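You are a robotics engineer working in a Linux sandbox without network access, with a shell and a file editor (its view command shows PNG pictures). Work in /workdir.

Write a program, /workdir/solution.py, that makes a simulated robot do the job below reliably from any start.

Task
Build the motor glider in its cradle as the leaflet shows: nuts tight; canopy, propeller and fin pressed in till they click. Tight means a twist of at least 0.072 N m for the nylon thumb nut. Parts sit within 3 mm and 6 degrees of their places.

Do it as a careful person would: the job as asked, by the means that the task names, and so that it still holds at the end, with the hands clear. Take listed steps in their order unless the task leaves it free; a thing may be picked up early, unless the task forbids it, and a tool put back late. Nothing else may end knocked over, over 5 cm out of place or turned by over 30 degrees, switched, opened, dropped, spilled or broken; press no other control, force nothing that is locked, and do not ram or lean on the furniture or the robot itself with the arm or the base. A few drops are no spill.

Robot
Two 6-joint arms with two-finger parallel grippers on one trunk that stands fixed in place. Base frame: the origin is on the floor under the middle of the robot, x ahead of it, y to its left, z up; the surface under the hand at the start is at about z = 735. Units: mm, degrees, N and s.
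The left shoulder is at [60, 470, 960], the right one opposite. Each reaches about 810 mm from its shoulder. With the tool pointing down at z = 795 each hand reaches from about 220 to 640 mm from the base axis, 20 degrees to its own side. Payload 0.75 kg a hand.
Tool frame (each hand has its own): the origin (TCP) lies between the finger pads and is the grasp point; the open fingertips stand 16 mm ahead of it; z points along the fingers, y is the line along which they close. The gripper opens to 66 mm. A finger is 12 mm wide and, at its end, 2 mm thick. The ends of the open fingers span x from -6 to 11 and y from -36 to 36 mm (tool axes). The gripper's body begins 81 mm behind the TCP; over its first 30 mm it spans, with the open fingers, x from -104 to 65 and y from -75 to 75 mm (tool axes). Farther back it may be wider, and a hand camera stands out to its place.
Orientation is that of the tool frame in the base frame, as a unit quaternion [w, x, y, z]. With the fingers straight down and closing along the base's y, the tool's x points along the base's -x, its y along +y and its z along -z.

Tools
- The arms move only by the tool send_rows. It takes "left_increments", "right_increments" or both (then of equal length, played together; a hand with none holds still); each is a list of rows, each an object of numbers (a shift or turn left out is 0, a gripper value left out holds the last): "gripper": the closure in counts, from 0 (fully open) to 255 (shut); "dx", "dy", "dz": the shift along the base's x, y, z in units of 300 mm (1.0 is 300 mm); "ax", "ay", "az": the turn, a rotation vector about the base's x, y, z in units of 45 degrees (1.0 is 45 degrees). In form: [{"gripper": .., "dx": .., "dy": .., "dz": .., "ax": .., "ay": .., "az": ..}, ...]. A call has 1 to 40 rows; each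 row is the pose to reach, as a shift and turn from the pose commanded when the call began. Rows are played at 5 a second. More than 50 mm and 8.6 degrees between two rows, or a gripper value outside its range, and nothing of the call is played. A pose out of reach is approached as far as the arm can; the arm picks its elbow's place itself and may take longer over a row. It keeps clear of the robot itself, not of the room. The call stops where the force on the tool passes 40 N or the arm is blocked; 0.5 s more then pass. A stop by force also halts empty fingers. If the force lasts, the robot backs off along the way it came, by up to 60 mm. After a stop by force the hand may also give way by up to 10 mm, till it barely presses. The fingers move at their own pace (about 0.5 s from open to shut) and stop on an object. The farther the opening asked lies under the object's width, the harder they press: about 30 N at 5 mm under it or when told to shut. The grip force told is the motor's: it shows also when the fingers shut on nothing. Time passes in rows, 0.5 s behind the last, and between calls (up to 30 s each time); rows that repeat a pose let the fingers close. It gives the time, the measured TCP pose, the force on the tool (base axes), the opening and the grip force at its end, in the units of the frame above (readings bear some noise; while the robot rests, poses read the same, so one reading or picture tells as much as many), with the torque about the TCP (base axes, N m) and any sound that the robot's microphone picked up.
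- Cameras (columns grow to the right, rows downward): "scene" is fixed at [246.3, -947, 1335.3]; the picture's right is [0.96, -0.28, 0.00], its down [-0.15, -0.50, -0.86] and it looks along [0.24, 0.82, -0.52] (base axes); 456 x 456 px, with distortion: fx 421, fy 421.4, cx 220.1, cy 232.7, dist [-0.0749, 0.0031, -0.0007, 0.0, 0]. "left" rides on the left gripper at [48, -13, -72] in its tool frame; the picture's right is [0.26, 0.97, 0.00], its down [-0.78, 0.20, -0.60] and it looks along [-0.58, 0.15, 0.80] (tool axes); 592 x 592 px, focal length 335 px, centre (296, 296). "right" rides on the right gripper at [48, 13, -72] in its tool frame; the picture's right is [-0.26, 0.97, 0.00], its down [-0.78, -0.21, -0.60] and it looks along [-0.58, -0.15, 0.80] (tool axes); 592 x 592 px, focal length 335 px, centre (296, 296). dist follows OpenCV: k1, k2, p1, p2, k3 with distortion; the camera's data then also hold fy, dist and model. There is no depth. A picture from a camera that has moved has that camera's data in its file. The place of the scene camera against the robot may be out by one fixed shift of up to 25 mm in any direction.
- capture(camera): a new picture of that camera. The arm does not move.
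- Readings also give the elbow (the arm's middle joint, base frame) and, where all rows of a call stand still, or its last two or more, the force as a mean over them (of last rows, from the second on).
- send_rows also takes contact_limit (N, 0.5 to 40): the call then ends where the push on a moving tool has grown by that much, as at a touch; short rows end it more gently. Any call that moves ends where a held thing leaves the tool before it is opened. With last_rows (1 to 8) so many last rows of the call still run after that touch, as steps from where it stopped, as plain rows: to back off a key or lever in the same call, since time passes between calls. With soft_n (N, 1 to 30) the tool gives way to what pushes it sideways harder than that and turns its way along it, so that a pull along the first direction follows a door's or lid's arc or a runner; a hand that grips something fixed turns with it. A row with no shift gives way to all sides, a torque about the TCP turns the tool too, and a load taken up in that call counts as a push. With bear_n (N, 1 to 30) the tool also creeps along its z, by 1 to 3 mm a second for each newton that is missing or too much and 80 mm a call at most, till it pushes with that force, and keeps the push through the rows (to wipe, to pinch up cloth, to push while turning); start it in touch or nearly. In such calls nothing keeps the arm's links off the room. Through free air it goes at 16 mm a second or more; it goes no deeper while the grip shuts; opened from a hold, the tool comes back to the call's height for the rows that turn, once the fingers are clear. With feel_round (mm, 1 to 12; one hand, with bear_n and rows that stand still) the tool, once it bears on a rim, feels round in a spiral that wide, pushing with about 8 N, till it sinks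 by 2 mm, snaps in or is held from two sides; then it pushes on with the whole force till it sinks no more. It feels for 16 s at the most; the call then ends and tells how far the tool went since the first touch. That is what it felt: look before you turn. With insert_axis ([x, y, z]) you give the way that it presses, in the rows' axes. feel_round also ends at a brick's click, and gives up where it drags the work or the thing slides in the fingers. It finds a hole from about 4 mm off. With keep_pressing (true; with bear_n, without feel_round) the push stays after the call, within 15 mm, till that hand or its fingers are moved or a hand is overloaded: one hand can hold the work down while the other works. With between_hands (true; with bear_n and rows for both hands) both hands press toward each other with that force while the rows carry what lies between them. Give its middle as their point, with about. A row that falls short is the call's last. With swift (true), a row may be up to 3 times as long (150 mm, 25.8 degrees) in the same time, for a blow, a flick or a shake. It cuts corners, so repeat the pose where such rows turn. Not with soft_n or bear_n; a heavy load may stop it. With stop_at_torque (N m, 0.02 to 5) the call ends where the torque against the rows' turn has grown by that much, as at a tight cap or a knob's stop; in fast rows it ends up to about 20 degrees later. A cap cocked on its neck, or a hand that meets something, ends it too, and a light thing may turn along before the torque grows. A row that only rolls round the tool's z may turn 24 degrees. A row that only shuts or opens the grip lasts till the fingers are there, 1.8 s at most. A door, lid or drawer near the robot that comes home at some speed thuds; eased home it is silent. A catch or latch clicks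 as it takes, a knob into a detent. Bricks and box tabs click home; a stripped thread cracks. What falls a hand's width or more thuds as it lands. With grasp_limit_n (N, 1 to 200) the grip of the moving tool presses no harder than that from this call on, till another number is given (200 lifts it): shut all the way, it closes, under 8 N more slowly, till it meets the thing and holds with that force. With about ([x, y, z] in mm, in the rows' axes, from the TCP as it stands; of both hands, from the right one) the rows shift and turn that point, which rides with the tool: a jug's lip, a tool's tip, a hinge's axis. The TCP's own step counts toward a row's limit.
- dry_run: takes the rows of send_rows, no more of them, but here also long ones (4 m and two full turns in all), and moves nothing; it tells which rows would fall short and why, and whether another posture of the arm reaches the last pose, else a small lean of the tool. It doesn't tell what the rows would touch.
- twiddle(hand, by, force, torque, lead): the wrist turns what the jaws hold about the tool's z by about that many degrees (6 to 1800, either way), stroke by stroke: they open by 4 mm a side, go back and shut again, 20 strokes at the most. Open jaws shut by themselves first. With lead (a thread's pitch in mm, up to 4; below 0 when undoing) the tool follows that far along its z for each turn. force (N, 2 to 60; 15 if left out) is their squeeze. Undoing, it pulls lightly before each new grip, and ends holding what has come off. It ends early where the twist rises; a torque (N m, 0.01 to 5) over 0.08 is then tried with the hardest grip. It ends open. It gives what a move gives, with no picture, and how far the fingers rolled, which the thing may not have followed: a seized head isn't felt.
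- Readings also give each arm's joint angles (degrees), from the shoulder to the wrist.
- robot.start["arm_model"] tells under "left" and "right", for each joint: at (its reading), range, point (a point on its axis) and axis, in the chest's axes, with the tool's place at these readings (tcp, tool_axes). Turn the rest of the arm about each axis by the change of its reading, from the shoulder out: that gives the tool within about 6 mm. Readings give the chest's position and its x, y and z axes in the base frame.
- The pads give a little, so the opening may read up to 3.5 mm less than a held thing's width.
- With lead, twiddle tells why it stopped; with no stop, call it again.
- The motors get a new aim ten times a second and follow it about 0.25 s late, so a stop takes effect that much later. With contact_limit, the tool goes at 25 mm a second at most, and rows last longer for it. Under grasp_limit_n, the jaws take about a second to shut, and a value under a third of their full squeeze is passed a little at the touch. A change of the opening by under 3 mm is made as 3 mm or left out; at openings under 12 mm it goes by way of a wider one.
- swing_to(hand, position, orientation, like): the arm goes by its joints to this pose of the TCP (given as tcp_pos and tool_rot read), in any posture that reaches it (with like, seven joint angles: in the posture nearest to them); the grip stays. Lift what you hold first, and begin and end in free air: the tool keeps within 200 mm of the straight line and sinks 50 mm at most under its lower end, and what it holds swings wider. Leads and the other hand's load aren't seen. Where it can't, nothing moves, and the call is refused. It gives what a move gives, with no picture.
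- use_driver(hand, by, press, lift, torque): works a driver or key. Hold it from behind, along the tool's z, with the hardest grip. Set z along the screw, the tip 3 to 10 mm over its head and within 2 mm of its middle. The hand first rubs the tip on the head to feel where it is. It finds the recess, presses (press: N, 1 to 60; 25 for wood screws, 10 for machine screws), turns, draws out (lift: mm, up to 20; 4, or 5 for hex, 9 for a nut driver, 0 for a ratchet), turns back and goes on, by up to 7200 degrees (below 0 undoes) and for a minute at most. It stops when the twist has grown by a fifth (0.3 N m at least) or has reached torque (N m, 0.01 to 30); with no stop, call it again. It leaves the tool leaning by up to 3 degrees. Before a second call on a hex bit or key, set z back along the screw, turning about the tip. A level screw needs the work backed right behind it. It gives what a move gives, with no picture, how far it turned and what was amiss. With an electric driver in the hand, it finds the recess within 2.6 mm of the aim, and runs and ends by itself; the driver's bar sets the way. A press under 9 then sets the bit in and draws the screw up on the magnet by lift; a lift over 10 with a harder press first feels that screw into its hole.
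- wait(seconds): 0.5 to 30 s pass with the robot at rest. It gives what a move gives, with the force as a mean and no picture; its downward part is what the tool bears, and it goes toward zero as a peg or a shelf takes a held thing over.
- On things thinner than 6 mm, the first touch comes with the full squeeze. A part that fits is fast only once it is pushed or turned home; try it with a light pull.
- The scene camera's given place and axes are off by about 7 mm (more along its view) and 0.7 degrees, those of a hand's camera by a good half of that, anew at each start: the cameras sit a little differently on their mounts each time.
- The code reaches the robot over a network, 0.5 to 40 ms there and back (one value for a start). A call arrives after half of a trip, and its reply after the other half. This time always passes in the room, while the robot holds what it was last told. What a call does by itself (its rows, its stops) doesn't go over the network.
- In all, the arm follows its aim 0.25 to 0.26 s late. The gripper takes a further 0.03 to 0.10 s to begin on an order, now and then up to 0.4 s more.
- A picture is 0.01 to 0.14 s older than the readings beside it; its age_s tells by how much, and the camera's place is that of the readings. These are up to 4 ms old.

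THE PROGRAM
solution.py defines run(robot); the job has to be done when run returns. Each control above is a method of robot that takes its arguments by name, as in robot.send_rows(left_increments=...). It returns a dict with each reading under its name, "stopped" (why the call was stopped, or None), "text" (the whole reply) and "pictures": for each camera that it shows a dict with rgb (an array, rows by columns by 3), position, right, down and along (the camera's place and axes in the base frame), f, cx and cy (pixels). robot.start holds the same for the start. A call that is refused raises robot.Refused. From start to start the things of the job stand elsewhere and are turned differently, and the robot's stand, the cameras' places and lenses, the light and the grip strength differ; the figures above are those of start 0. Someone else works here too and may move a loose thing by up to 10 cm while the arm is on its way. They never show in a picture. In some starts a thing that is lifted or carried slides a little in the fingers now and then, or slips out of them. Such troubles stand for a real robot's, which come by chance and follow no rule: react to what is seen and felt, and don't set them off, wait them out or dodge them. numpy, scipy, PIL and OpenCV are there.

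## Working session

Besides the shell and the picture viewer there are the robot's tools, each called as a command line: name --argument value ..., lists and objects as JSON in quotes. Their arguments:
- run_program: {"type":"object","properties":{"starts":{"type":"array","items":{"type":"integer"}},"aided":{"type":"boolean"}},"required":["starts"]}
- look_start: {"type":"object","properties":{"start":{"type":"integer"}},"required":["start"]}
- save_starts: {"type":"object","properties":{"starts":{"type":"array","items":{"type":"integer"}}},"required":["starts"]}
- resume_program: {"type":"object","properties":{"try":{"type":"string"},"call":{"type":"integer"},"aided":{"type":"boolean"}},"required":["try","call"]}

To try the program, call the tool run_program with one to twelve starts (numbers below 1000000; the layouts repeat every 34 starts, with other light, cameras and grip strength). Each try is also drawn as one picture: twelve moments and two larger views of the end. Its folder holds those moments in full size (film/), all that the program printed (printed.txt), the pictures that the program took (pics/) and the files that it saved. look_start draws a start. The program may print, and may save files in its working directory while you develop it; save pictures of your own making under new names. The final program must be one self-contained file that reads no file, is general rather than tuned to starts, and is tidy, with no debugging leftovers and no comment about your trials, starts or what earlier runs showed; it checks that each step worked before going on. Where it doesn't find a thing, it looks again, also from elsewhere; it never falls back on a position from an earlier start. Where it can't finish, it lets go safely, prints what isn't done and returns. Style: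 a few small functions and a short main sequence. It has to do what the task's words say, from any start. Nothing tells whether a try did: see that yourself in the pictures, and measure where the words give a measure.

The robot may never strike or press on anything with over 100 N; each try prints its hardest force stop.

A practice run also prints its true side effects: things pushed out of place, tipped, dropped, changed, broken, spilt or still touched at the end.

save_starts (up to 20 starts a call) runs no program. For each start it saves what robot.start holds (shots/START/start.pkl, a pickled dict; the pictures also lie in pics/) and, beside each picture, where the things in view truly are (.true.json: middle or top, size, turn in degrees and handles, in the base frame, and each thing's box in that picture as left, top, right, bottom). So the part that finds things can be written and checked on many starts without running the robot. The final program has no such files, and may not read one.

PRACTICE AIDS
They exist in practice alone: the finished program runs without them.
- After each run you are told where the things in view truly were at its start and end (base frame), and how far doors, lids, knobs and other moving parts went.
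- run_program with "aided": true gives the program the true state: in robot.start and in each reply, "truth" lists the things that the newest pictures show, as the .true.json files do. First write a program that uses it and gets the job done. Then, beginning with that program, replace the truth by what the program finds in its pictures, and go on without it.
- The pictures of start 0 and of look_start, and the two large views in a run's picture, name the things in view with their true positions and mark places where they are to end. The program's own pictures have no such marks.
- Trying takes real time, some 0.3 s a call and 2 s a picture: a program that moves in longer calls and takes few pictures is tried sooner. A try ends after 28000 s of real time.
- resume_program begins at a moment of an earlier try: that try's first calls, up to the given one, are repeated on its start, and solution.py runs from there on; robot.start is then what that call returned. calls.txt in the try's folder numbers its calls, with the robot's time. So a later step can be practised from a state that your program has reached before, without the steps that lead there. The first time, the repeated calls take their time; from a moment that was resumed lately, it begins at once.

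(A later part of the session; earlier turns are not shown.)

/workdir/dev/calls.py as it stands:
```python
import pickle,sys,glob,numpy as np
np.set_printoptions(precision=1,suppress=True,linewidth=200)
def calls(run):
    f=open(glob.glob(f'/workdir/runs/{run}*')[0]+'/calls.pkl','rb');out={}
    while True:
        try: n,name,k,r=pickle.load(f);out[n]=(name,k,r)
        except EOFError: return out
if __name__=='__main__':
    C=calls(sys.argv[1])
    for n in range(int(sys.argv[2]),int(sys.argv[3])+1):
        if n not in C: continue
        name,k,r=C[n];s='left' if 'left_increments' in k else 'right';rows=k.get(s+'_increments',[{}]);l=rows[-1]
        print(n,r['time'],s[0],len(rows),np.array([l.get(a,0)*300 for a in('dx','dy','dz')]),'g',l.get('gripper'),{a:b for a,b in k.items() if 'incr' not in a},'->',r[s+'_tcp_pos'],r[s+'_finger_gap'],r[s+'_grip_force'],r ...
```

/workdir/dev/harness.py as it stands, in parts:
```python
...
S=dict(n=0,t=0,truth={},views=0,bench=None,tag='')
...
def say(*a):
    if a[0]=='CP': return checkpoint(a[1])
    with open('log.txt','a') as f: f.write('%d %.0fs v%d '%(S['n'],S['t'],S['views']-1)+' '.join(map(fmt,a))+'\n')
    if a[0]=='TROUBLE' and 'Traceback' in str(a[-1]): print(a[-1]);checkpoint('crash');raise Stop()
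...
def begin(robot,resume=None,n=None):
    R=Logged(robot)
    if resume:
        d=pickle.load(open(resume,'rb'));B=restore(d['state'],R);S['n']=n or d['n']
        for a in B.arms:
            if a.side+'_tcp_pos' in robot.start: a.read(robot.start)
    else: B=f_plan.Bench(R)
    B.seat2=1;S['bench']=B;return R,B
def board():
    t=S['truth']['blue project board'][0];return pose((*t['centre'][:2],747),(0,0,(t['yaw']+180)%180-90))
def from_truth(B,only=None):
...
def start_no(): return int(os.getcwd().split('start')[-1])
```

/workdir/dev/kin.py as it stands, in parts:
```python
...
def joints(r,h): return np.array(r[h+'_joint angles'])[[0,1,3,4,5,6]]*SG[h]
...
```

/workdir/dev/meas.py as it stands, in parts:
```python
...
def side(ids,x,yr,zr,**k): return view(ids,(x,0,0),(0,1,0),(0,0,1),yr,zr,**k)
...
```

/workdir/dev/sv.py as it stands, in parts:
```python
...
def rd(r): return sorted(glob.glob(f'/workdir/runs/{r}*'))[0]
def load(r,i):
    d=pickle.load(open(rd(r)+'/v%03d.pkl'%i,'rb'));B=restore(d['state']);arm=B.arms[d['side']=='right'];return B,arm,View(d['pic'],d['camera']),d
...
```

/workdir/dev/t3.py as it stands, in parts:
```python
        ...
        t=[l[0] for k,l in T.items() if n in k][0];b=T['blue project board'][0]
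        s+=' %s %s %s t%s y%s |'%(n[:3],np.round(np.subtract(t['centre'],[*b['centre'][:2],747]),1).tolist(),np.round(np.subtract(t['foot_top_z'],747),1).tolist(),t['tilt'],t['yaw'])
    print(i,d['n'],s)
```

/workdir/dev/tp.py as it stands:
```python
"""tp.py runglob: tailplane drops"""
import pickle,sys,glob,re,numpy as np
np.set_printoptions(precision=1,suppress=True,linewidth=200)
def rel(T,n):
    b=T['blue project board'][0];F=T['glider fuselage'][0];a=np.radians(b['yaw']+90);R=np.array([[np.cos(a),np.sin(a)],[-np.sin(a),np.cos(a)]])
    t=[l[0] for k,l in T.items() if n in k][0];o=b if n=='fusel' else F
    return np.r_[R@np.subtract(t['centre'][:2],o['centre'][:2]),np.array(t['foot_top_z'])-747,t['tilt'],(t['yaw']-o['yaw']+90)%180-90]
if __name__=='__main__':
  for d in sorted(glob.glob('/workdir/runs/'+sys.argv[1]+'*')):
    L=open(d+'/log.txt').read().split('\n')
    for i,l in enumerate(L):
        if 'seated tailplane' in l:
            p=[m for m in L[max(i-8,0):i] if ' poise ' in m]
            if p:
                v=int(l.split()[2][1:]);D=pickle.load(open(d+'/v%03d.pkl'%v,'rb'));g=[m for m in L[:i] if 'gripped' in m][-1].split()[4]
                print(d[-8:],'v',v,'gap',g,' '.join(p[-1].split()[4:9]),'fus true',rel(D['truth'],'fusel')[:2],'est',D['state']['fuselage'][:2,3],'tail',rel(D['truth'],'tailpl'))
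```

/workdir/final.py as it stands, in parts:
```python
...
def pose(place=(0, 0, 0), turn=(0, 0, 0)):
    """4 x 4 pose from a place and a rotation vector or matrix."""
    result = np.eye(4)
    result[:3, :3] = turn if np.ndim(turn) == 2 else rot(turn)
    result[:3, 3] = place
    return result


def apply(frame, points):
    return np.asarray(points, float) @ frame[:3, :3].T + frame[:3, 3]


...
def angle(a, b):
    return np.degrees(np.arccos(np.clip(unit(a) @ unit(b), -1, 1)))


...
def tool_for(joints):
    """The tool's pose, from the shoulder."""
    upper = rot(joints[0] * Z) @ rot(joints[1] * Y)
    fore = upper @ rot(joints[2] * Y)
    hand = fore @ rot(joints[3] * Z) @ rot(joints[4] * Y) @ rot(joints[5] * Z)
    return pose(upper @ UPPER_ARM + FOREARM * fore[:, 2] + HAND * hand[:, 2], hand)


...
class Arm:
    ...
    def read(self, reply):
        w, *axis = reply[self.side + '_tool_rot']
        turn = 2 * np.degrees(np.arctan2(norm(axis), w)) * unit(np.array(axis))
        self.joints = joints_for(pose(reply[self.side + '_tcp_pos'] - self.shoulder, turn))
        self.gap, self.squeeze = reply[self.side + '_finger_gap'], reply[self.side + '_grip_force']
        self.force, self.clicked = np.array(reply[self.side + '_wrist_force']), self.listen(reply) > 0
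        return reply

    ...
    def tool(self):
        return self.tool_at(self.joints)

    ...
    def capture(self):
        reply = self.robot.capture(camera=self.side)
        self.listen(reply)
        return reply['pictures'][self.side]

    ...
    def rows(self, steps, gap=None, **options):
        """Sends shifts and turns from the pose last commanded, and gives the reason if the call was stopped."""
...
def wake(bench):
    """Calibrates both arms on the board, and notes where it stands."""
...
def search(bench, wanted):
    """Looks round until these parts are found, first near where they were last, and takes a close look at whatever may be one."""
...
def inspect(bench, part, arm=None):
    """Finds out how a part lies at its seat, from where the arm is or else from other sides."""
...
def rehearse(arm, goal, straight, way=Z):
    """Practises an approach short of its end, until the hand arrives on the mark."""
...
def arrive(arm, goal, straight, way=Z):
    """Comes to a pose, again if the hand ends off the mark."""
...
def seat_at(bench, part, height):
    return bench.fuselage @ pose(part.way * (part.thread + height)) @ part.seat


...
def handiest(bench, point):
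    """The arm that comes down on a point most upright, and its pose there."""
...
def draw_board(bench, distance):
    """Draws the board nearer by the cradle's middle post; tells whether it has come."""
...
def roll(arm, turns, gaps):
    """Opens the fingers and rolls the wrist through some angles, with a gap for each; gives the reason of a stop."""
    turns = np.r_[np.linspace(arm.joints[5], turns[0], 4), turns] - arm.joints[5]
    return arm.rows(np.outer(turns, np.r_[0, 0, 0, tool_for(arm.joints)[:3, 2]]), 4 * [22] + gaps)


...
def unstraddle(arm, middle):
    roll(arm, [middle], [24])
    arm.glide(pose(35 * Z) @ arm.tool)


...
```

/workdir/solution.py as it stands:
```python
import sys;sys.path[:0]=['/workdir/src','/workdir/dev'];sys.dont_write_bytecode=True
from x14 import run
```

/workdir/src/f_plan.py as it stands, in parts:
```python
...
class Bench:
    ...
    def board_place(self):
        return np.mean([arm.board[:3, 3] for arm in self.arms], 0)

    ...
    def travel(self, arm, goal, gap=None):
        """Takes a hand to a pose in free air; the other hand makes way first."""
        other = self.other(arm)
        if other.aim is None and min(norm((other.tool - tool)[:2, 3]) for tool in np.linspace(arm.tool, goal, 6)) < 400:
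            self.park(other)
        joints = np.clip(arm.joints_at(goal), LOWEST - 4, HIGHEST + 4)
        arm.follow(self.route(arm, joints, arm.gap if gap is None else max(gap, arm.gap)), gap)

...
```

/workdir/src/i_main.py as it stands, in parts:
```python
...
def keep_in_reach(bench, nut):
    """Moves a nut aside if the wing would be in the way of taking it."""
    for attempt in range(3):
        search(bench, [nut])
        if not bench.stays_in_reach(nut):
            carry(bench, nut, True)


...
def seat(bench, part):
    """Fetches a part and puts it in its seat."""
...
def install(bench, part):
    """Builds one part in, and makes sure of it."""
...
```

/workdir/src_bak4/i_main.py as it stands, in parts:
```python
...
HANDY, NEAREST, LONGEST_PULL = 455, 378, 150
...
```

```bash
cd /workdir; for s in 188 189 190 191 193 194 195 196 197 198 204; do echo "== $s"; grep -E "twist|TROUBLE|CHECKPOINT (on|done9|done10)|pop" runs/048_start$s/log.txt | cut -c1-150 | awk '{ $1="";print}' | head -40; done 2>/dev/null | cut -c1-130 | head -230
```

```text
== 188
 726s v102 !! {'heard': 'pop'}
 849s v118 CHECKPOINT on9 426
 959s v119 twist 19.80 0.07 14.30 16.30
 976s v119 twist stopped in row 8 (right hand): the torque grew by the amount asked; the commanded pose is now the measured one 16
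 998s v120 twist 20.16 0.06 14.30 17.20
 1020s v122 twist stopped in row 5 (right hand): the torque grew by the amount asked; the commanded pose is now the measured one -
 1047s v123 twist 19.85 0.08 13.90 17.90
 1068s v125 twist stopped in row 2 (right hand): the torque grew by the amount asked; the commanded pose is now the measured one -
 1087s v126 twist stopped in row 5 (right hand): the torque grew by the amount asked; the commanded pose is now the measured one -
 1091s v127 CHECKPOINT done9 499
 1133s v134 CHECKPOINT on10 521
 1168s v135 twist 20.19 0.06 14.30 18.40
 1184s v135 twist 19.76 0.03 14.30 17.50
 1202s v135 twist 20.16 0.04 14.30 17.70
 1220s v135 twist 19.80 0.07 14.30 18.20
 1238s v135 twist 19.91 0.05 14.30 17.50
 1257s v135 twist 20.10 0.08 14.30 17.20
 1294s v136 twist 19.85 0.03 14.30 18.20
 1310s v136 twist stopped in row 5 (right hand): the torque grew by the amount asked; the commanded pose is now the measured one -
 1330s v137 twist 19.52 0.02 14.90 21.80
 1351s v139 twist 19.74 0.05 13.90 19.10
 1383s v140 twist stopped in row 8 (right hand): the torque grew by the amount asked; the commanded pose is now the measured one 1
 1407s v141 twist 19.80 0.07 14.30 19.30
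 1411s v142 TROUBLE install the nut does not get tight
 1414s v142 CHECKPOINT on10 604
 1428s v143 twist stopped in row 3 (right hand): the torque grew by the amount asked; the commanded pose is now the measured one -
 1449s v144 twist stopped in row 8 (right hand): the torque grew by the amount asked; the commanded pose is now the measured one 1
 1453s v145 CHECKPOINT done10 623
== 189
 262s v46 TROUBLE search not found: canopy
 626s v112 TROUBLE install not found: canopy
 802s v148 TROUBLE install not found: canopy
 996s v185 TROUBLE install not found: canopy
 1177s v221 TROUBLE install not found: canopy
 1371s v257 TROUBLE install not found: canopy
 1710s v307 !! {'heard': 'pop'}
 1876s v332 CHECKPOINT on9 858
 1897s v333 twist 19.09 0.04 14.00 19.10
 1914s v333 twist 19.66 0.07 14.30 19.10
 1933s v333 twist 19.79 0.00 14.80 32.70
 1952s v333 twist 20.51 0.04 14.60 28.70
 1970s v333 twist 20.13 0.06 14.00 18.80
 1990s v333 twist 20.14 0.04 14.30 20.10
== 190
 316s v49 TROUBLE install the receiver does not go in
 908s v128 !! {'heard': 'pop'}
 982s v140 CHECKPOINT on9 492
 1079s v142 twist 19.38 0.03 14.90 22.60
 1096s v142 twist 20.14 0.04 14.20 15.80
 1114s v142 twist 20.12 0.07 14.20 15.00
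 1133s v142 twist stopped in row 5 (right hand): the torque grew by the amount asked; the commanded pose is now the measured one -
 1153s v143 twist 19.87 0.06 14.20 14.20
 1174s v145 twist stopped in row 3 (right hand): the torque grew by the amount asked; the commanded pose is now the measured one -
 1194s v146 twist 19.65 0.05 14.20 15.10
 1214s v148 twist stopped in row 8 (right hand): the torque grew by the amount asked; the commanded pose is now the measured one 1
 1238s v149 twist stopped in row 3 (right hand): the torque grew by the amount asked; the commanded pose is now the measured one -
 1242s v150 CHECKPOINT done9 573
 1283s v157 CHECKPOINT on10 595
 1380s v159 twist 19.32 0.07 14.90 22.40
 1399s v159 twist 20.11 0.03 14.90 17.60
 1416s v159 twist 19.74 0.04 14.90 16.70
 1434s v159 twist 20.03 0.02 14.20 17.10
 1452s v159 twist stopped in row 4 (right hand): the torque grew by the amount asked; the commanded pose is now the measured one -
 1472s v160 twist stopped in row 3 (right hand): the torque grew by the amount asked; the commanded pose is now the measured one -
 1476s v161 CHECKPOINT done10 640
== 191
 615s v86 !! {'heard': 'pop'}
 630s v89 !! {'heard': 'pop'}
 759s v104 CHECKPOINT on9 366
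 907s v106 TROUBLE install the nut is not on its stud
 995s v119 CHECKPOINT on9 431
 1016s v120 twist 19.44 0.04 11.00 0.00
 1033s v120 twist 20.38 0.02 11.00 0.10
 1048s v120 twist 19.59 0.03 10.50 0.10
 1079s v121 twist stopped in row 3 (left hand): the torque grew by the amount asked; the commanded pose is now the measured one -1
 1101s v122 twist stopped in row 2 (left hand): the torque grew by the amount asked; the commanded pose is now the measured one -1
 1106s v123 CHECKPOINT done9 467
 1154s v130 CHECKPOINT on10 490
 1279s v131 twist 19.73 0.04 14.00 19.50
 1296s v131 twist stopped in row 4 (right hand): the torque grew by the amount asked; the commanded pose is now the measured one -
 1323s v132 twist 19.58 0.06 14.00 18.90
 1341s v134 twist stopped in row 3 (right hand): the torque grew by the amount asked; the commanded pose is now the measured one -
 1365s v135 twist 19.28 0.05 14.20 19.70
 1383s v137 twist stopped in row 2 (right hand): the torque grew by the amount asked; the commanded pose is now the measured one -
 1405s v138 twist stopped in row 2 (right hand): the torque grew by the amount asked; the commanded pose is now the measured one -
 1409s v139 CHECKPOINT done10 563
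== 193
 182s v35 TROUBLE install the receiver does not sit right
 316s v53 TROUBLE install the receiver does not go in
 386s v65 TROUBLE install the receiver does not sit right
 407s v67 TROUBLE install the receiver was missed
 899s v131 !! stopped in row 3 (right hand): the held thing left the tool; the commanded pose is now the measured one {'heard': 'p
 899s v131 TROUBLE install stopped in row 3 (right hand): the held thing left the tool; the commanded pose is now the measured one
 916s v133 TROUBLE install the wing is not seen in its seat
 1086s v169 TROUBLE install not found: wing
 1258s v205 TROUBLE install not found: wing
 1399s v241 TROUBLE install not found: wing
 1545s v277 TROUBLE install not found: wing
 1693s v313 TROUBLE install not found: wing
 1853s v349 TROUBLE install not found: wing
 1998s v385 TROUBLE install not found: wing
== 194
 149s v22 TROUBLE install stopped in row 5 (left hand): the held thing left the tool; the commanded pose is now the measured one
 672s v97 CHECKPOINT on9 334
 775s v98 twist 19.66 0.04 14.00 32.60
 793s v98 twist 19.87 0.08 14.00 22.80
 811s v98 twist 20.08 0.09 14.00 20.50
 828s v98 twist stopped in row 4 (left hand): the torque grew by the amount asked; the commanded pose is now the measured one -7.1
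 847s v99 twist stopped in row 4 (left hand): the torque grew by the amount asked; the commanded pose is now the measured one -11.
 850s v100 CHECKPOINT done9 370
 899s v107 CHECKPOINT on10 392
 921s v108 twist 19.70 0.09 14.80 33.10
 938s v108 twist 19.89 0.05 14.00 19.90
 956s v108 twist 19.81 0.04 14.00 20.10
 972s v108 twist 20.11 0.02 14.00 23.50
 989s v108 twist 20.33 0.06 14.00 20.40
 1006s v108 twist 20.35 0.02 14.00 19.40
 1040s v109 twist 20.07 0.02 14.40 33.10
 1056s v109 twist 19.87 0.02 14.00 20.10
 1091s v110 twist stopped in row 3 (right hand): the torque grew by the amount asked; the commanded pose is now the measured one -
 1111s v111 twist stopped in row 7 (right hand): the torque grew by the amount asked; the commanded pose is now the measured one 7
 1115s v112 CHECKPOINT done10 450
== 195
 622s v87 TROUBLE install stopped in row 13 (right hand): the held thing left the tool; the commanded pose is now the measured one
 784s v109 CHECKPOINT on9 367
 804s v110 twist 19.29 0.03 14.00 18.40
 821s v110 twist 19.83 0.06 14.00 18.50
 838s v110 twist 20.21 0.08 14.00 18.30
 857s v110 twist 19.98 0.04 14.00 19.10
 876s v110 twist 19.76 0.03 14.00 17.90
 895s v110 twist 19.86 0.04 15.10 20.10
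 933s v111 twist 19.92 0.12 14.00 17.90
 951s v111 twist 20.09 0.07 14.00 18.60
 978s v112 twist stopped in row 6 (left hand): the torque grew by the amount asked; the commanded pose is now the measured one 5.3
 999s v113 twist 19.67 0.03 15.10 20.20
 1018s v115 twist 19.62 0.04 14.40 18.30
 1036s v115 twist stopped in row 4 (left hand): the torque grew by the amount asked; the commanded pose is now the measured one -3
 1067s v116 twist 19.54 0.05 14.80 19.30
 1070s v117 TROUBLE install the nut does not get tight
 1073s v117 CHECKPOINT on9 453
 1094s v118 twist stopped in row 3 (left hand): the torque grew by the amount asked; the commanded pose is now the measured one -1
 1112s v119 twist stopped in row 3 (left hand): the torque grew by the amount asked; the commanded pose is now the measured one -1
 1116s v120 CHECKPOINT done9 474
 1157s v127 CHECKPOINT on10 494
 1272s v128 twist 20.32 0.08 14.00 17.70
 1290s v128 twist 19.92 0.04 14.00 17.30
 1307s v128 twist stopped in row 3 (left hand): the torque grew by the amount asked; the commanded pose is now the measured one -1
 1325s v129 twist stopped in row 3 (left hand): the torque grew by the amount asked; the commanded pose is now the measured one -1
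 1328s v130 CHECKPOINT done10 527
== 196
 392s v56 TROUBLE keep_in_reach the hand does not get there
 658s v86 !! {'heard': 'pop'}
 663s v86 !! {'heard': 'pop'}
 772s v103 CHECKPOINT on9 364
 855s v105 twist 20.06 0.04 14.10 16.30
 873s v105 twist 20.07 0.07 14.30 15.70
 891s v105 twist 19.65 0.04 14.60 19.00
 906s v105 twist 20.19 0.06 14.30 16.70
 923s v105 twist 19.73 0.03 14.30 16.10
 939s v105 twist stopped in row 8 (left hand): the torque grew by the amount asked; the commanded pose is now the measured one 12.
 961s v106 twist stopped in row 3 (left hand): the torque grew by the amount asked; the commanded pose is now the measured one -17
 965s v107 CHECKPOINT done9 412
 1010s v114 CHECKPOINT on10 435
 1122s v115 twist 19.66 0.05 14.30 16.10
 1139s v115 twist 20.32 0.06 14.30 15.90
 1174s v116 twist 19.93 0.11 14.10 16.70
 1211s v117 twist stopped in row 4 (right hand): the torque grew by the amount asked; the commanded pose is now the measured one -
 1238s v118 twist 19.72 0.02 14.30 16.50
 1259s v120 twist stopped in row 2 (left hand): the torque grew by the amount asked; the commanded pose is now the measured one -1
 1278s v121 twist 19.32 0.02 14.30 17.90
 1282s v122 TROUBLE install the nut does not get tight
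 1286s v122 CHECKPOINT on10 512
 1300s v123 twist stopped in row 2 (left hand): the torque grew by the amount asked; the commanded pose is now the measured one -1
 1318s v124 twist stopped in row 4 (left hand): the torque grew by the amount asked; the commanded pose is now the measured one -1
 1322s v125 CHECKPOINT done10 531
== 197
 306s v51 TROUBLE install the servo is not seen in its seat
 350s v56 TROUBLE install the servo is not where it was
 429s v71 TROUBLE install the servo is not where it was
 733s v109 TROUBLE install stopped in row 10 (right hand): the held thing left the tool; the commanded pose is now the measured on
 742s v111 TROUBLE install the tailplane is not seen in its seat
 900s v147 TROUBLE install not found: tailplane
 1061s v183 TROUBLE install not found: tailplane
 1219s v219 TROUBLE install not found: tailplane
 1382s v255 TROUBLE install not found: tailplane
 1539s v291 TROUBLE install not found: tailplane
 1696s v327 TROUBLE install not found: tailplane
 1851s v363 TROUBLE install not found: tailplane
== 198
 563s v77 !! {'heard': 'pop'}
 727s v102 CHECKPOINT on9 359
 861s v103 twist stopped in row 4 (left hand): the torque grew by the amount asked; the commanded pose is now the measured one -9.
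 879s v104 twist stopped in row 4 (left hand): the torque grew by the amount asked; the commanded pose is now the measured one -9.
 882s v105 CHECKPOINT done9 388
 925s v112 CHECKPOINT on10 410
 1073s v115 twist 19.74 0.04 14.10 16.90
 1090s v115 twist stopped in row 4 (right hand): the torque grew by the amount asked; the commanded pose is now the measured one -
 1111s v116 twist 19.36 0.06 14.40 19.50
 1130s v118 twist stopped in row 3 (right hand): the torque grew by the amount asked; the commanded pose is now the measured one -
 1154s v119 twist 19.48 0.04 14.10 18.10
 1158s v120 TROUBLE install the nut does not get tight
 1161s v120 CHECKPOINT on10 479
 1175s v121 twist stopped in row 3 (right hand): the torque grew by the amount asked; the commanded pose is now the measured one -
 1196s v122 twist 19.73 0.04 14.40 17.80
 1215s v124 twist stopped in row 4 (right hand): the held thing left the tool; the commanded pose is now the measured one -4.82 0.
 1268s v126 twist stopped in row 4 (right hand): the torque grew by the amount asked; the commanded pose is now the measured one -
 1281s v127 TROUBLE install the nut is not on its stud
 1335s v137 CHECKPOINT on9 558
 1352s v138 twist stopped in row 4 (left hand): the torque grew by the amount asked; the commanded pose is now the measured one -1
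 1372s v139 twist 19.44 0.02 14.10 18.90
 1391s v141 twist stopped in row 2 (left hand): the torque grew by the amount asked; the commanded pose is now the measured one -1
 1409s v142 twist stopped in row 2 (left hand): the torque grew by the amount asked; the commanded pose is now the measured one -1
 1412s v143 CHECKPOINT done9 596
 1545s v161 TROUBLE install the nut does not go in
 1556s v162 TROUBLE install stopped in row 13 (right hand): the force on the tool passed its limit at 40 N (the readings are from 
 1561s v163 !! stopped in row 9 (right hand): the force on the tool passed its limit at 40 N (the readings are from after the stop
 1561s v163 TROUBLE install stopped in row 9 (right hand): the force on the tool passed its limit at 40 N (the readings are from a
 1566s v164 TROUBLE recheck stopped in row 9 (right hand): the force on the tool passed its limit at 40 N (the readings are from a
 1571s v165 TROUBLE install stopped in row 9 (right hand): the force on the tool passed its limit at 40 N (the readings are from a
 1576s v166 TROUBLE install stopped in row 9 (right hand): the force on the tool passed its limit at 40 N (the readings are from a
 1581s v167 TROUBLE install stopped in row 9 (right hand): the force on the tool passed its limit at 40 N (the readings are from a
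 1586s v168 TROUBLE recheck stopped in row 9 (right hand): the force on the tool passed its limit at 40 N (the readings are from a
 1591s v169 TROUBLE install stopped in row 9 (right hand): the force on the tool passed its limit at 40 N (the readings are from a
 1596s v170 TROUBLE return_board stopped in row 8 (right hand): the force on the tool passed its limit at 40 N (the readings are f
 1601s v171 TROUBLE return_board stopped in row 8 (right hand): the force on the tool passed its limit at 40 N (the readings are f
 1606s v172 TROUBLE return_board stopped in row 8 (right hand): the force on the tool passed its limit at 40 N (the readings are f
 1611s v173 TROUBLE secure stopped in row 9 (right hand): the force on the tool passed its limit at 40 N (the readings are from af
 1616s v174 TROUBLE secure stopped in row 9 (right hand): the force on the tool passed its limit at 40 N (the readings are from af
 1621s v175 TROUBLE park_both stopped in row 9 (right hand): the force on the tool passed its limit at 40 N (the readings are from
```

```bash
cd /workdir/dev; cat > tn.py <<'E'
from sv import *
import sys
r=sys.argv[1]
L=open(rd(r)+'/log.txt').read().split('\n')
for i in range(int(sys.argv[2]),int(sys.argv[3])+1):
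    B,arm,v,d=load(r,i);T=d['truth'];b=T['blue project board'][0];s=''
    for k,l in T.items():
        if 'nut' in k or 'fusel' in k:
            for t in l: s+=' %s %s t%s y%s |'%(k[:3],np.round(np.subtract(t['centre'],[*b['centre'][:2],747]),1).tolist(),t['tilt'],t['yaw'])
    print(i,s)
    for l in L:
        if ' v%d '%i in l and (' twist' in l or 'strokes' in l or 'TROUB' in l): print('     ',re.sub(r'\(.*measured one','',l)[:110])
E
python tn.py 048_start188 118 145; python - <<'E'
import pickle
d=pickle.load(open('/workdir/runs/048_start188/v140.pkl','rb'))
for k,l in d['truth'].items():
    if 'nut' in k or 'wing' in k: print(k,l)
E
```

```text
118  nyl [15.0, 50.0, 99.0] t0 y114.0 | nyl [-56.0, 297.0, 6.0] t0 y-26.0 | gli [15.0, -4.0, 68.0] t0 y-89.0 |
119  nyl [15.0, 50.0, 99.0] t0 y114.0 | nyl [-56.0, 297.0, 6.0] t0 y-26.0 | gli [15.0, -4.0, 68.0] t0 y-89.0 |
      433 882s v119 strokes 15.20 12.00 [12. 48.48 91.04] [0.2 1. 0.3]
      434 894s v119 strokes 14.90 8.90 [13.65 48.58 92.14] [1.4 3.3 0.2]
      435 905s v119 strokes 14.90 5.90 [12.95 48.6 91.44] [1. 3. 1.7]
      436 918s v119 strokes 14.90 9.70 [13.09 48.57 91.63] [-0.3 0.9 0.7]
      437 930s v119 strokes 14.90 8.50 [12.3 49.07 90.52] [1.3 3.2 2.1]
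      438 942s v119 strokes 14.60 7.60 [12.85 48.24 90.73] [1.9 2.5 2.9]
      439 954s v119 strokes 14.60 7.80 [11.85 49.09 91.44] [0.7 3.5 5.4]
      441 959s v119 twist  19.80 0.07 14.30 16.30
      442 970s v119 strokes 14.60 8.60 [12.79 48.65 91.71] [-0.2 0.7 0.2]
      444 976s v119 twist stopped in row 8  16.03 -0.04 13.90 18.80
120  nyl [14.0, 50.0, 95.0] t0 y57.0 | nyl [-56.0, 297.0, 6.0] t0 y-26.0 | gli [15.0, -4.0, 68.0] t0 y-89.0 |
      454 998s v120 twist  20.16 0.06 14.30 17.20
121  nyl [15.0, 50.0, 95.0] t0 y13.0 | nyl [-56.0, 297.0, 6.0] t0 y-26.0 | gli [16.0, -4.0, 68.0] t0 y-89.0 |
122  nyl [15.0, 50.0, 95.0] t0 y13.0 | nyl [-56.0, 297.0, 6.0] t0 y-26.0 | gli [16.0, -4.0, 68.0] t0 y-89.0 |
      465 1020s v122 twist stopped in row 5  -6.36 -0.04 14.30 20.60
123  nyl [15.0, 50.0, 95.0] t0 y-3.0 | nyl [-56.0, 297.0, 6.0] t0 y-26.0 | gli [16.0, -4.0, 68.0] t0 y-89.0 |
      476 1047s v123 twist  19.85 0.08 13.90 17.90
124  nyl [15.0, 50.0, 95.0] t0 y-38.0 | nyl [-56.0, 297.0, 6.0] t0 y-26.0 | gli [16.0, -4.0, 68.0] t0 y-89.0 |
125  nyl [15.0, 50.0, 95.0] t0 y-38.0 | nyl [-56.0, 297.0, 6.0] t0 y-26.0 | gli [16.0, -4.0, 68.0] t0 y-89.0 |
      487 1068s v125 twist stopped in row 2  -19.11 -0.02 14.60 18.40
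126  nyl [15.0, 50.0, 95.0] t0 y-38.0 | nyl [-56.0, 297.0, 6.0] t0 y-26.0 | gli [16.0, -4.0, 68.0] t0 y-89.0 |
      496 1087s v126 twist stopped in row 5  -0.97 -0.03 14.30 16.90
127  nyl [15.0, 50.0, 95.0] t0 y-56.0 | nyl [-56.0, 297.0, 6.0] t0 y-26.0 | gli [16.0, -4.0, 68.0] t0 y-89.0 |
128  nyl [15.0, 50.0, 95.0] t0 y-56.0 | nyl [-56.0, 297.0, 6.0] t0 y-26.0 | gli [16.0, -4.0, 68.0] t0 y-89.0 |
129  nyl [15.0, 50.0, 95.0] t0 y-56.0 | nyl [-56.0, 297.0, 6.0] t0 y-26.0 | gli [16.0, -4.0, 68.0] t0 y-89.0 |
130  nyl [15.0, 50.0, 95.0] t0 y-56.0 | nyl [-56.0, 297.0, 6.0] t0 y-26.0 | gli [16.0, -4.0, 68.0] t0 y-89.0 |
131  nyl [15.0, 50.0, 95.0] t0 y-56.0 | nyl [-12.0, 2.0, 129.0] t3 y-131.0 | gli [16.0, -4.0, 68.0] t0 y-89.0 |
132  nyl [15.0, 50.0, 95.0] t0 y-56.0 | nyl [16.0, 5.0, 112.0] t0 y-130.0 | gli [16.0, -4.0, 68.0] t0 y-89.0 |
133  nyl [15.0, 50.0, 96.0] t1 y-56.0 | nyl [15.0, 6.0, 100.0] t1 y-128.0 | gli [16.0, -4.0, 69.0] t1 y-89.0 |
134  nyl [15.0, 50.0, 95.0] t0 y-56.0 | nyl [16.0, 6.0, 99.0] t0 y-128.0 | gli [16.0, -4.0, 68.0] t0 y-89.0 |
135  nyl [15.0, 50.0, 95.0] t0 y-56.0 | nyl [16.0, 6.0, 99.0] t0 y-128.0 | gli [16.0, -4.0, 68.0] t0 y-89.0 |
      528 1163s v135 strokes 14.60 6.60 [10.49 3.56 91.45] [-1.3 0.8 0.4]
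      530 1168s v135 twist  20.19 0.06 14.30 18.40
      531 1180s v135 strokes 14.60 6.70 [11.25 3.81 92.52] [0.8 3. 5.6]
      533 1184s v135 twist  19.76 0.03 14.30 17.50
      534 1197s v135 strokes 14.60 7.00 [12.39 3.89 94.14] [-0.9 0.7 0. ]
      536 1202s v135 twist  20.16 0.04 14.30 17.70
      537 1215s v135 strokes 14.60 7.60 [10.62 3.56 93.44] [-3. -1. 0.1]
      539 1220s v135 twist  19.80 0.07 14.30 18.20
      540 1233s v135 strokes 14.60 7.90 [11.43 3.57 92.8 ] [0. 1.8 0.6]
      542 1238s v135 twist  19.91 0.05 14.30 17.50
      543 1251s v135 strokes 14.90 6.90 [11.12 3.74 91.43] [-1.1 0.2 -0.3]
      545 1257s v135 twist  20.10 0.08 14.30 17.20
      546 1269s v135 strokes 14.60 6.50 [10.98 3.9 95.05] [-2.3 -0.2 0.2]
136  nyl [15.0, 50.0, 95.0] t0 y-56.0 | nyl [16.0, 6.0, 95.0] t0 y126.0 | gli [16.0, -4.0, 68.0] t0 y-89.0 |
      557 1294s v136 twist  19.85 0.03 14.30 18.20
      558 1307s v136 strokes 14.60 7.60 [11.86 3.76 91.91] [-0.4 1.5 5.5]
      560 1310s v136 twist stopped in row 5  -1.97 -0.04 13.90 17.80
137  nyl [15.0, 50.0, 95.0] t0 y-56.0 | nyl [16.0, 6.0, 95.0] t0 y-152.0 | gli [16.0, -4.0, 68.0] t0 y-89.0 |
      569 1330s v137 twist  19.52 0.02 14.90 21.80
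138  nyl [15.0, 50.0, 95.0] t0 y-56.0 | nyl [16.0, 6.0, 95.0] t0 y171.0 | gli [16.0, -4.0, 68.0] t0 y-89.0 |
139  nyl [15.0, 50.0, 95.0] t0 y-56.0 | nyl [16.0, 6.0, 95.0] t0 y171.0 | gli [16.0, -4.0, 68.0] t0 y-89.0 |
      579 1351s v139 twist  19.74 0.05 13.90 19.10
      580 1363s v139 strokes 12.70 33.20 [ 9.15 3.21 90.98] [-0.9 -0.4 -0.2]
140  nyl [15.0, 50.0, 95.0] t0 y-56.0 | nyl [15.0, 6.0, 95.0] t0 y-20.0 | gli [15.0, -3.0, 68.0] t0 y-89.0 |
      589 1383s v140 twist stopped in row 8  15.93 -0.07 14.30 16.60
141  nyl [15.0, 50.0, 95.0] t0 y-56.0 | nyl [16.0, 6.0, 95.0] t0 y-32.0 | gli [16.0, -4.0, 68.0] t0 y-89.0 |
      599 1407s v141 twist  19.80 0.07 14.30 19.30
142  nyl [15.0, 51.0, 95.0] t0 y-56.0 | nyl [15.0, 7.0, 95.0] t0 y-74.0 | gli [16.0, -2.0, 68.0] t0 y-89.0 |
      602 1411s v142 TROUBLE install the nut does not get tight
143  nyl [15.0, 51.0, 95.0] t0 y-56.0 | nyl [15.0, 7.0, 95.0] t0 y-74.0 | gli [16.0, -2.0, 68.0] t0 y-89.0 |
      611 1428s v143 twist stopped in row 3  -17.09 -0.04 14.90 20.10
144  nyl [15.0, 51.0, 95.0] t0 y-56.0 | nyl [16.0, 7.0, 95.0] t0 y-70.0 | gli [16.0, -3.0, 68.0] t0 y-89.0 |
      620 1449s v144 twist stopped in row 8  12.11 -0.05 13.90 16.60
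145  nyl [15.0, 51.0, 95.0] t0 y-56.0 | nyl [16.0, 7.0, 95.0] t0 y-71.0 | gli [16.0, -3.0, 68.0] t0 y-89.0 |
glider wing [{'name': 'glider wing', 'centre': [450.0, -39.0, 837.0], 'size': [78.0, 462.0, 20.0], 'yaw': -89.0, 'tilt': 0, 'foot_top_z': [827.0, 847.0]}]
nylon thumb nut [{'name': 'nylon thumb nut', 'centre': [451.0, -18.0, 842.0], 'size': [16.0, 16.0, 12.0], 'yaw': -56.0, 'tilt': 0, 'foot_top_z': [836.0, 848.0]}, {'name': 'nylon thumb nut', 'centre': [451.0, -62.0, 842.0], 'size': [16.0, 16.0, 12.0], 'yaw': -20.0, 'tilt': 0, 'foot_top_z': [836.0, 848.0]}]
```

```bash
cd /workdir/dev; cat x15.py | head -30; cat > leans.py <<'E'
from sv import *
import sys
for s in (188,189,190,191,194,195,196,198,204):
    r='048_start%d'%s;L=open(rd(r)+'/log.txt').read().split('\n');vs=sorted({int(l.split()[2][1:]) for l in L if ' twist' in l});o=[]
    for i in vs:
        B,arm,v,d=load(r,i);o.append('%s%.0f'%(arm.side[0],angle(arm.tool[:3,2],-Z)))
    print(s,np.round(B.board_place()),o)
E
python leans.py; python -c "
import pickle
for v in (136,137):print(pickle.load(open('/workdir/runs/048_start188/v%d.pkl'%v,'rb'))['n'])"; python calls.py 048_start188 556 562;  python -c "
from calls import *
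C=calls('048_start188');print(C[560][2]['text']);print(C[557][2]['text'])"
```

```text
from harness import *
import i_main
from i_main import *
from tp import rel
def run(robot):
    R,B=begin(robot);S['limit']=300;k=start_no()%4
    try:
        wake(B);draw_board(B,HANDY)
        p=B.parts[6];p.squeeze=(200,200,7,4)[k]
        arm=carry(B,p)
        hover(B,arm)
        if k==0:
            for g in (42,48,52,55,56.5):
                arm.step([np.zeros(6)]*4,np.linspace(arm.gap,g,4));say('open',g,arm.gap,arm.squeeze)
        if k==1:
            for f in (20,12,7,4):
                arm.step([np.zeros(6)]*4,0,grasp_limit_n=f);say('limit',f,arm.gap,arm.squeeze)
        check_load(B,arm,.3,.3);say('T0',arm.gap,arm.squeeze,rel(S['truth'],'tailpl'))
        say('poised',poise(B,arm),arm.gap,arm.squeeze)
        say('CP','poised')
        g=arm.gap;part=p;part.frame,arm.load=arm.tool@arm.hold,None
        arm.step([np.zeros(6)]*12,np.linspace(g,63,12))
        arm.look();say('T1',arm.gap,rel(S['truth'],'tailpl'))
        arm.glide(pose(35*Z)@arm.tool,66)
        inspect(B,p,arm);say('T2',misfit(B,p),rel(S['truth'],'tailpl'))
    except (Stop,Trouble) as e: say('STOPPED',e)
188 [432. -66. 746.] ['r8', 'r8', 'r8', 'r8', 'r7', 'r8', 'r0', 'r1', 'r0', 'r0', 'r0', 'r0', 'r1', 'r0']
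189 [421. -18. 745.] ['l3']
190 [387. -64. 747.] ['r2', 'r2', 'r2', 'r2', 'r3', 'r1', 'r0', 'r1']
191 [421. -23. 745.] ['l4', 'l4', 'l3', 'r6', 'r3', 'r6', 'r6', 'r4', 'r4']
194 [422. -18. 748.] ['l0', 'l0', 'r3', 'r5', 'r6', 'r6']
195 [419.  24. 747.] ['l3', 'l1', 'l1', 'l0', 'l1', 'l0', 'l1', 'l0', 'l2', 'l2']
196 [419. -18. 745.] ['l2', 'l2', 'r5', 'r5', 'r6', 'l7', 'l8', 'l7', 'l7', 'l8']
198 [422. -21. 749.] ['l2', 'l2', 'r3', 'r6', 'r4', 'r4', 'r3', 'r4', 'r4', 'r7', 'l1', 'l0', 'l0', 'l0']
204 [387. -62. 747.] ['r4', 'r0', 'r0', 'r0']
550
564
556 1291.6 r 6 [-0. -0. -0.] g 213 {} -> [452.6, -59.0, 858.3] 14.6 19.5 [0.2, 0.8, 2.7]  
557 1293.7 r 8 [0. 0. 0.] g 213 {'stop_at_torque': 0.09} -> [452.1, -59.4, 858.0] 14.3 18.2 [-2.7, -1.7, 1.0]  
558 1306.6 r 40 [0. 0. 0.] g 203 {} -> [451.7, -60.0, 853.9] 14.6 7.6 [-0.4, 1.5, 5.5]  
559 1308.7 r 6 [-0. -0. -0.] g 213 {} -> [451.8, -60.6, 855.8] 13.9 18.5 [-0.3, 0.6, 3.8]  
560 1310.5 r 8 [0. 0. 0.] g 213 {'stop_at_torque': 0.09} -> [451.9, -60.9, 856.0] 13.9 17.8 [-0.2, -0.1, 1.4] stopped in row 5 (right hand): the torque grew by the amount 
561 1312.8 r 5 [0. 0. 0.] g 161 {} -> [451.6, -60.9, 856.0] 25.1 0.0 [-0.2, 0.4, 0.3]  
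562 1314.5 r 6 [-0.  -0.1 35. ] g None {} -> [451.9, -60.6, 882.1] 25.1 0.0 [4.2, 4.0, -0.4]  
time: 1310.5
left_tcp_pos: [401.9, 417.1, 1098.0]
left_tool_rot: [0.078, 0.069, 0.995, -0.006]
left_wrist_force: [-0.2, 0.5, -0.1]
left_moment: [-0.02, -0.02, -0.02]
left_finger_gap: 66.0
left_grip_force: 0.2
left_joint angles: [8.8, -8.2, 0.0, 92.4, -0.1, 86.8, 0.9]
left_elbow: [76.0, 468.0, 1265.0]
right_tcp_pos: [451.9, -60.9, 856.0]
right_tool_rot: [-0.006, -0.435, 0.9, -0.023]
right_wrist_force: [-0.2, -0.1, 1.4]
right_moment: [0.02, -0.04, -0.04]
right_finger_gap: 13.9
right_grip_force: 17.8
right_joint angles: [47.0, 52.8, 0.0, 44.6, -2.2, 84.3, -4.3]
right_elbow: [246.9, -268.8, 1094.0]
right joints allow a turn about the tool's z of: [180.0, -170.0]
chest position: [0.0, 0.0, 960.1]
chest axes: [[1.0, 0.0, 0.0], [0.0, 1.0, 0.0], [0.0, 0.0, 1.0]]
stopped in row 5 (right hand): the torque grew by the amount asked; the commanded pose is now the measured one
time: 1293.7
left_tcp_pos: [401.9, 417.1, 1098.0]
left_tool_rot: [0.078, 0.069, 0.995, -0.006]
left_wrist_force: [0.5, 0.2, -0.8]
left_moment: [0.03, -0.02, 0.01]
left_finger_gap: 66.0
left_grip_force: 0.0
left_joint angles: [8.8, -8.2, 0.0, 92.4, -0.1, 86.8, 0.9]
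left_elbow: [76.0, 468.0, 1265.0]
right_tcp_pos: [452.1, -59.4, 858.0]
right_tool_rot: [0.009, -0.261, 0.965, -0.025]
right_wrist_force: [-2.7, -1.7, 1.0]
right_moment: [0.16, 0.02, 0.03]
right_finger_gap: 14.3
right_grip_force: 18.2
right_joint angles: [47.3, 52.0, 0.0, 45.8, -3.0, 83.0, 17.3]
right_elbow: [245.1, -269.0, 1098.1]
right joints allow a turn about the tool's z of: [150.0, -190.0]
chest position: [0.0, 0.0, 960.1]
chest axes: [[1.0, 0.0, 0.0], [0.0, 1.0, 0.0], [0.0, 0.0, 1.0]]
```

```bash
cd /workdir/dev; cat > x16.py <<'E'
from harness import *
import i_main
from i_main import *
from tp import rel
def state_of(arm):
    arm.robot.capture(camera=arm.side);T=S['truth'];b=T['blue project board'][0]['centre']
    n=max(T['nylon thumb nut'],key=lambda t:t['centre'][2]);f=[l[0] for k,l in T.items() if 'fusel' in k][0]
    return n['yaw'],n['centre'][2],round(f['centre'][1]-b[1])
def axis(arm): return np.r_[0,0,0,tool_for(arm.joints)[:3,2]]
def run(robot):
    R,B=begin(robot);S['limit']=800;k=start_no()%6
    off,G=[(0.5,9),(1.5,9),(3,9),(0.5,10.5),(1.5,0),(1.5,10.5)][k]
    try:
        wake(B);draw_board(B,HANDY);nut=B.parts[9];search(B,[nut]);keep_in_reach(B,nut)
        install(B,B.parts[8]);seat(B,nut)
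        arm,tool=handiest(B,seat_at(B,nut,5)[:3,3]);tool=inv(B.fuselage)@tool@pose((4.2-off)*X)
        def down():
            B.travel(arm,pose(30*Z)@B.fuselage@tool,24);inspect(B,nut,arm);rehearse(arm,pose(14*Z)@B.fuselage@tool,12);arrive(arm,B.fuselage@tool,14)
        down();middle=arm.joints[5];stroke=np.linspace(-34,34,4);y0=state_of(arm)[0];say('PAR',off,G,angle(arm.tool[:3,2],-Z));tot=0
        for batch in range(18):
            roll(arm, middle + np.tile(np.r_[-stroke, stroke], 5)[4:], (5 * (4 * [22] + 4 * [13]))[4:])
            m=-arm.moment@axis(arm)[3:];s=state_of(arm);d=(y0-s[0]+20)%360-20;y0=s[0];tot+=d
            say('LIGHT',d,tot,s,'%.3f'%m,arm.gap,arm.squeeze,apply(inv(arm.tool),seat_at(B,nut,0)[:3,3]))
            if d<60 and tot>1500: break
        roll(arm, middle + np.tile(np.r_[stroke, -stroke], 3)[4:], (3 * (4 * [22] + 4 * [11]))[4:])
        unstraddle(arm,middle);down();middle=arm.joints[5];s=state_of(arm);say('BACK',(s[0]-y0)%360,s);y0=s[0];still=0
        for i in range(22):
            roll(arm,3*[middle-12],3*[G]);m0=-arm.moment@axis(arm)[3:]
            st=arm.rows(np.outer([6,12,18,24],axis(arm)),G);m=-arm.moment@axis(arm)[3:];g,q=arm.gap,arm.squeeze
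            arm.rows(np.zeros((3,6)),G);m2=-arm.moment@axis(arm)[3:]
            arm.rows(np.zeros((1,6)),22);s=state_of(arm);d=(y0-s[0]+180)%360-180;y0=s[0]
            say('FIRM',d,s,'%.3f %.3f %.3f'%(m0,m,m2),g,q,st[:30])
            still+=d<6
            if still>=6: break
    except (Stop,Trouble) as e: say('STOPPED',e)
E
sed -i 's/from x[0-9]* import/from x16 import/' ../solution.py; cat ../solution.py
```

```text
import sys;sys.path[:0]=['/workdir/src','/workdir/dev'];sys.dont_write_bytecode=True
from x16 import run
```

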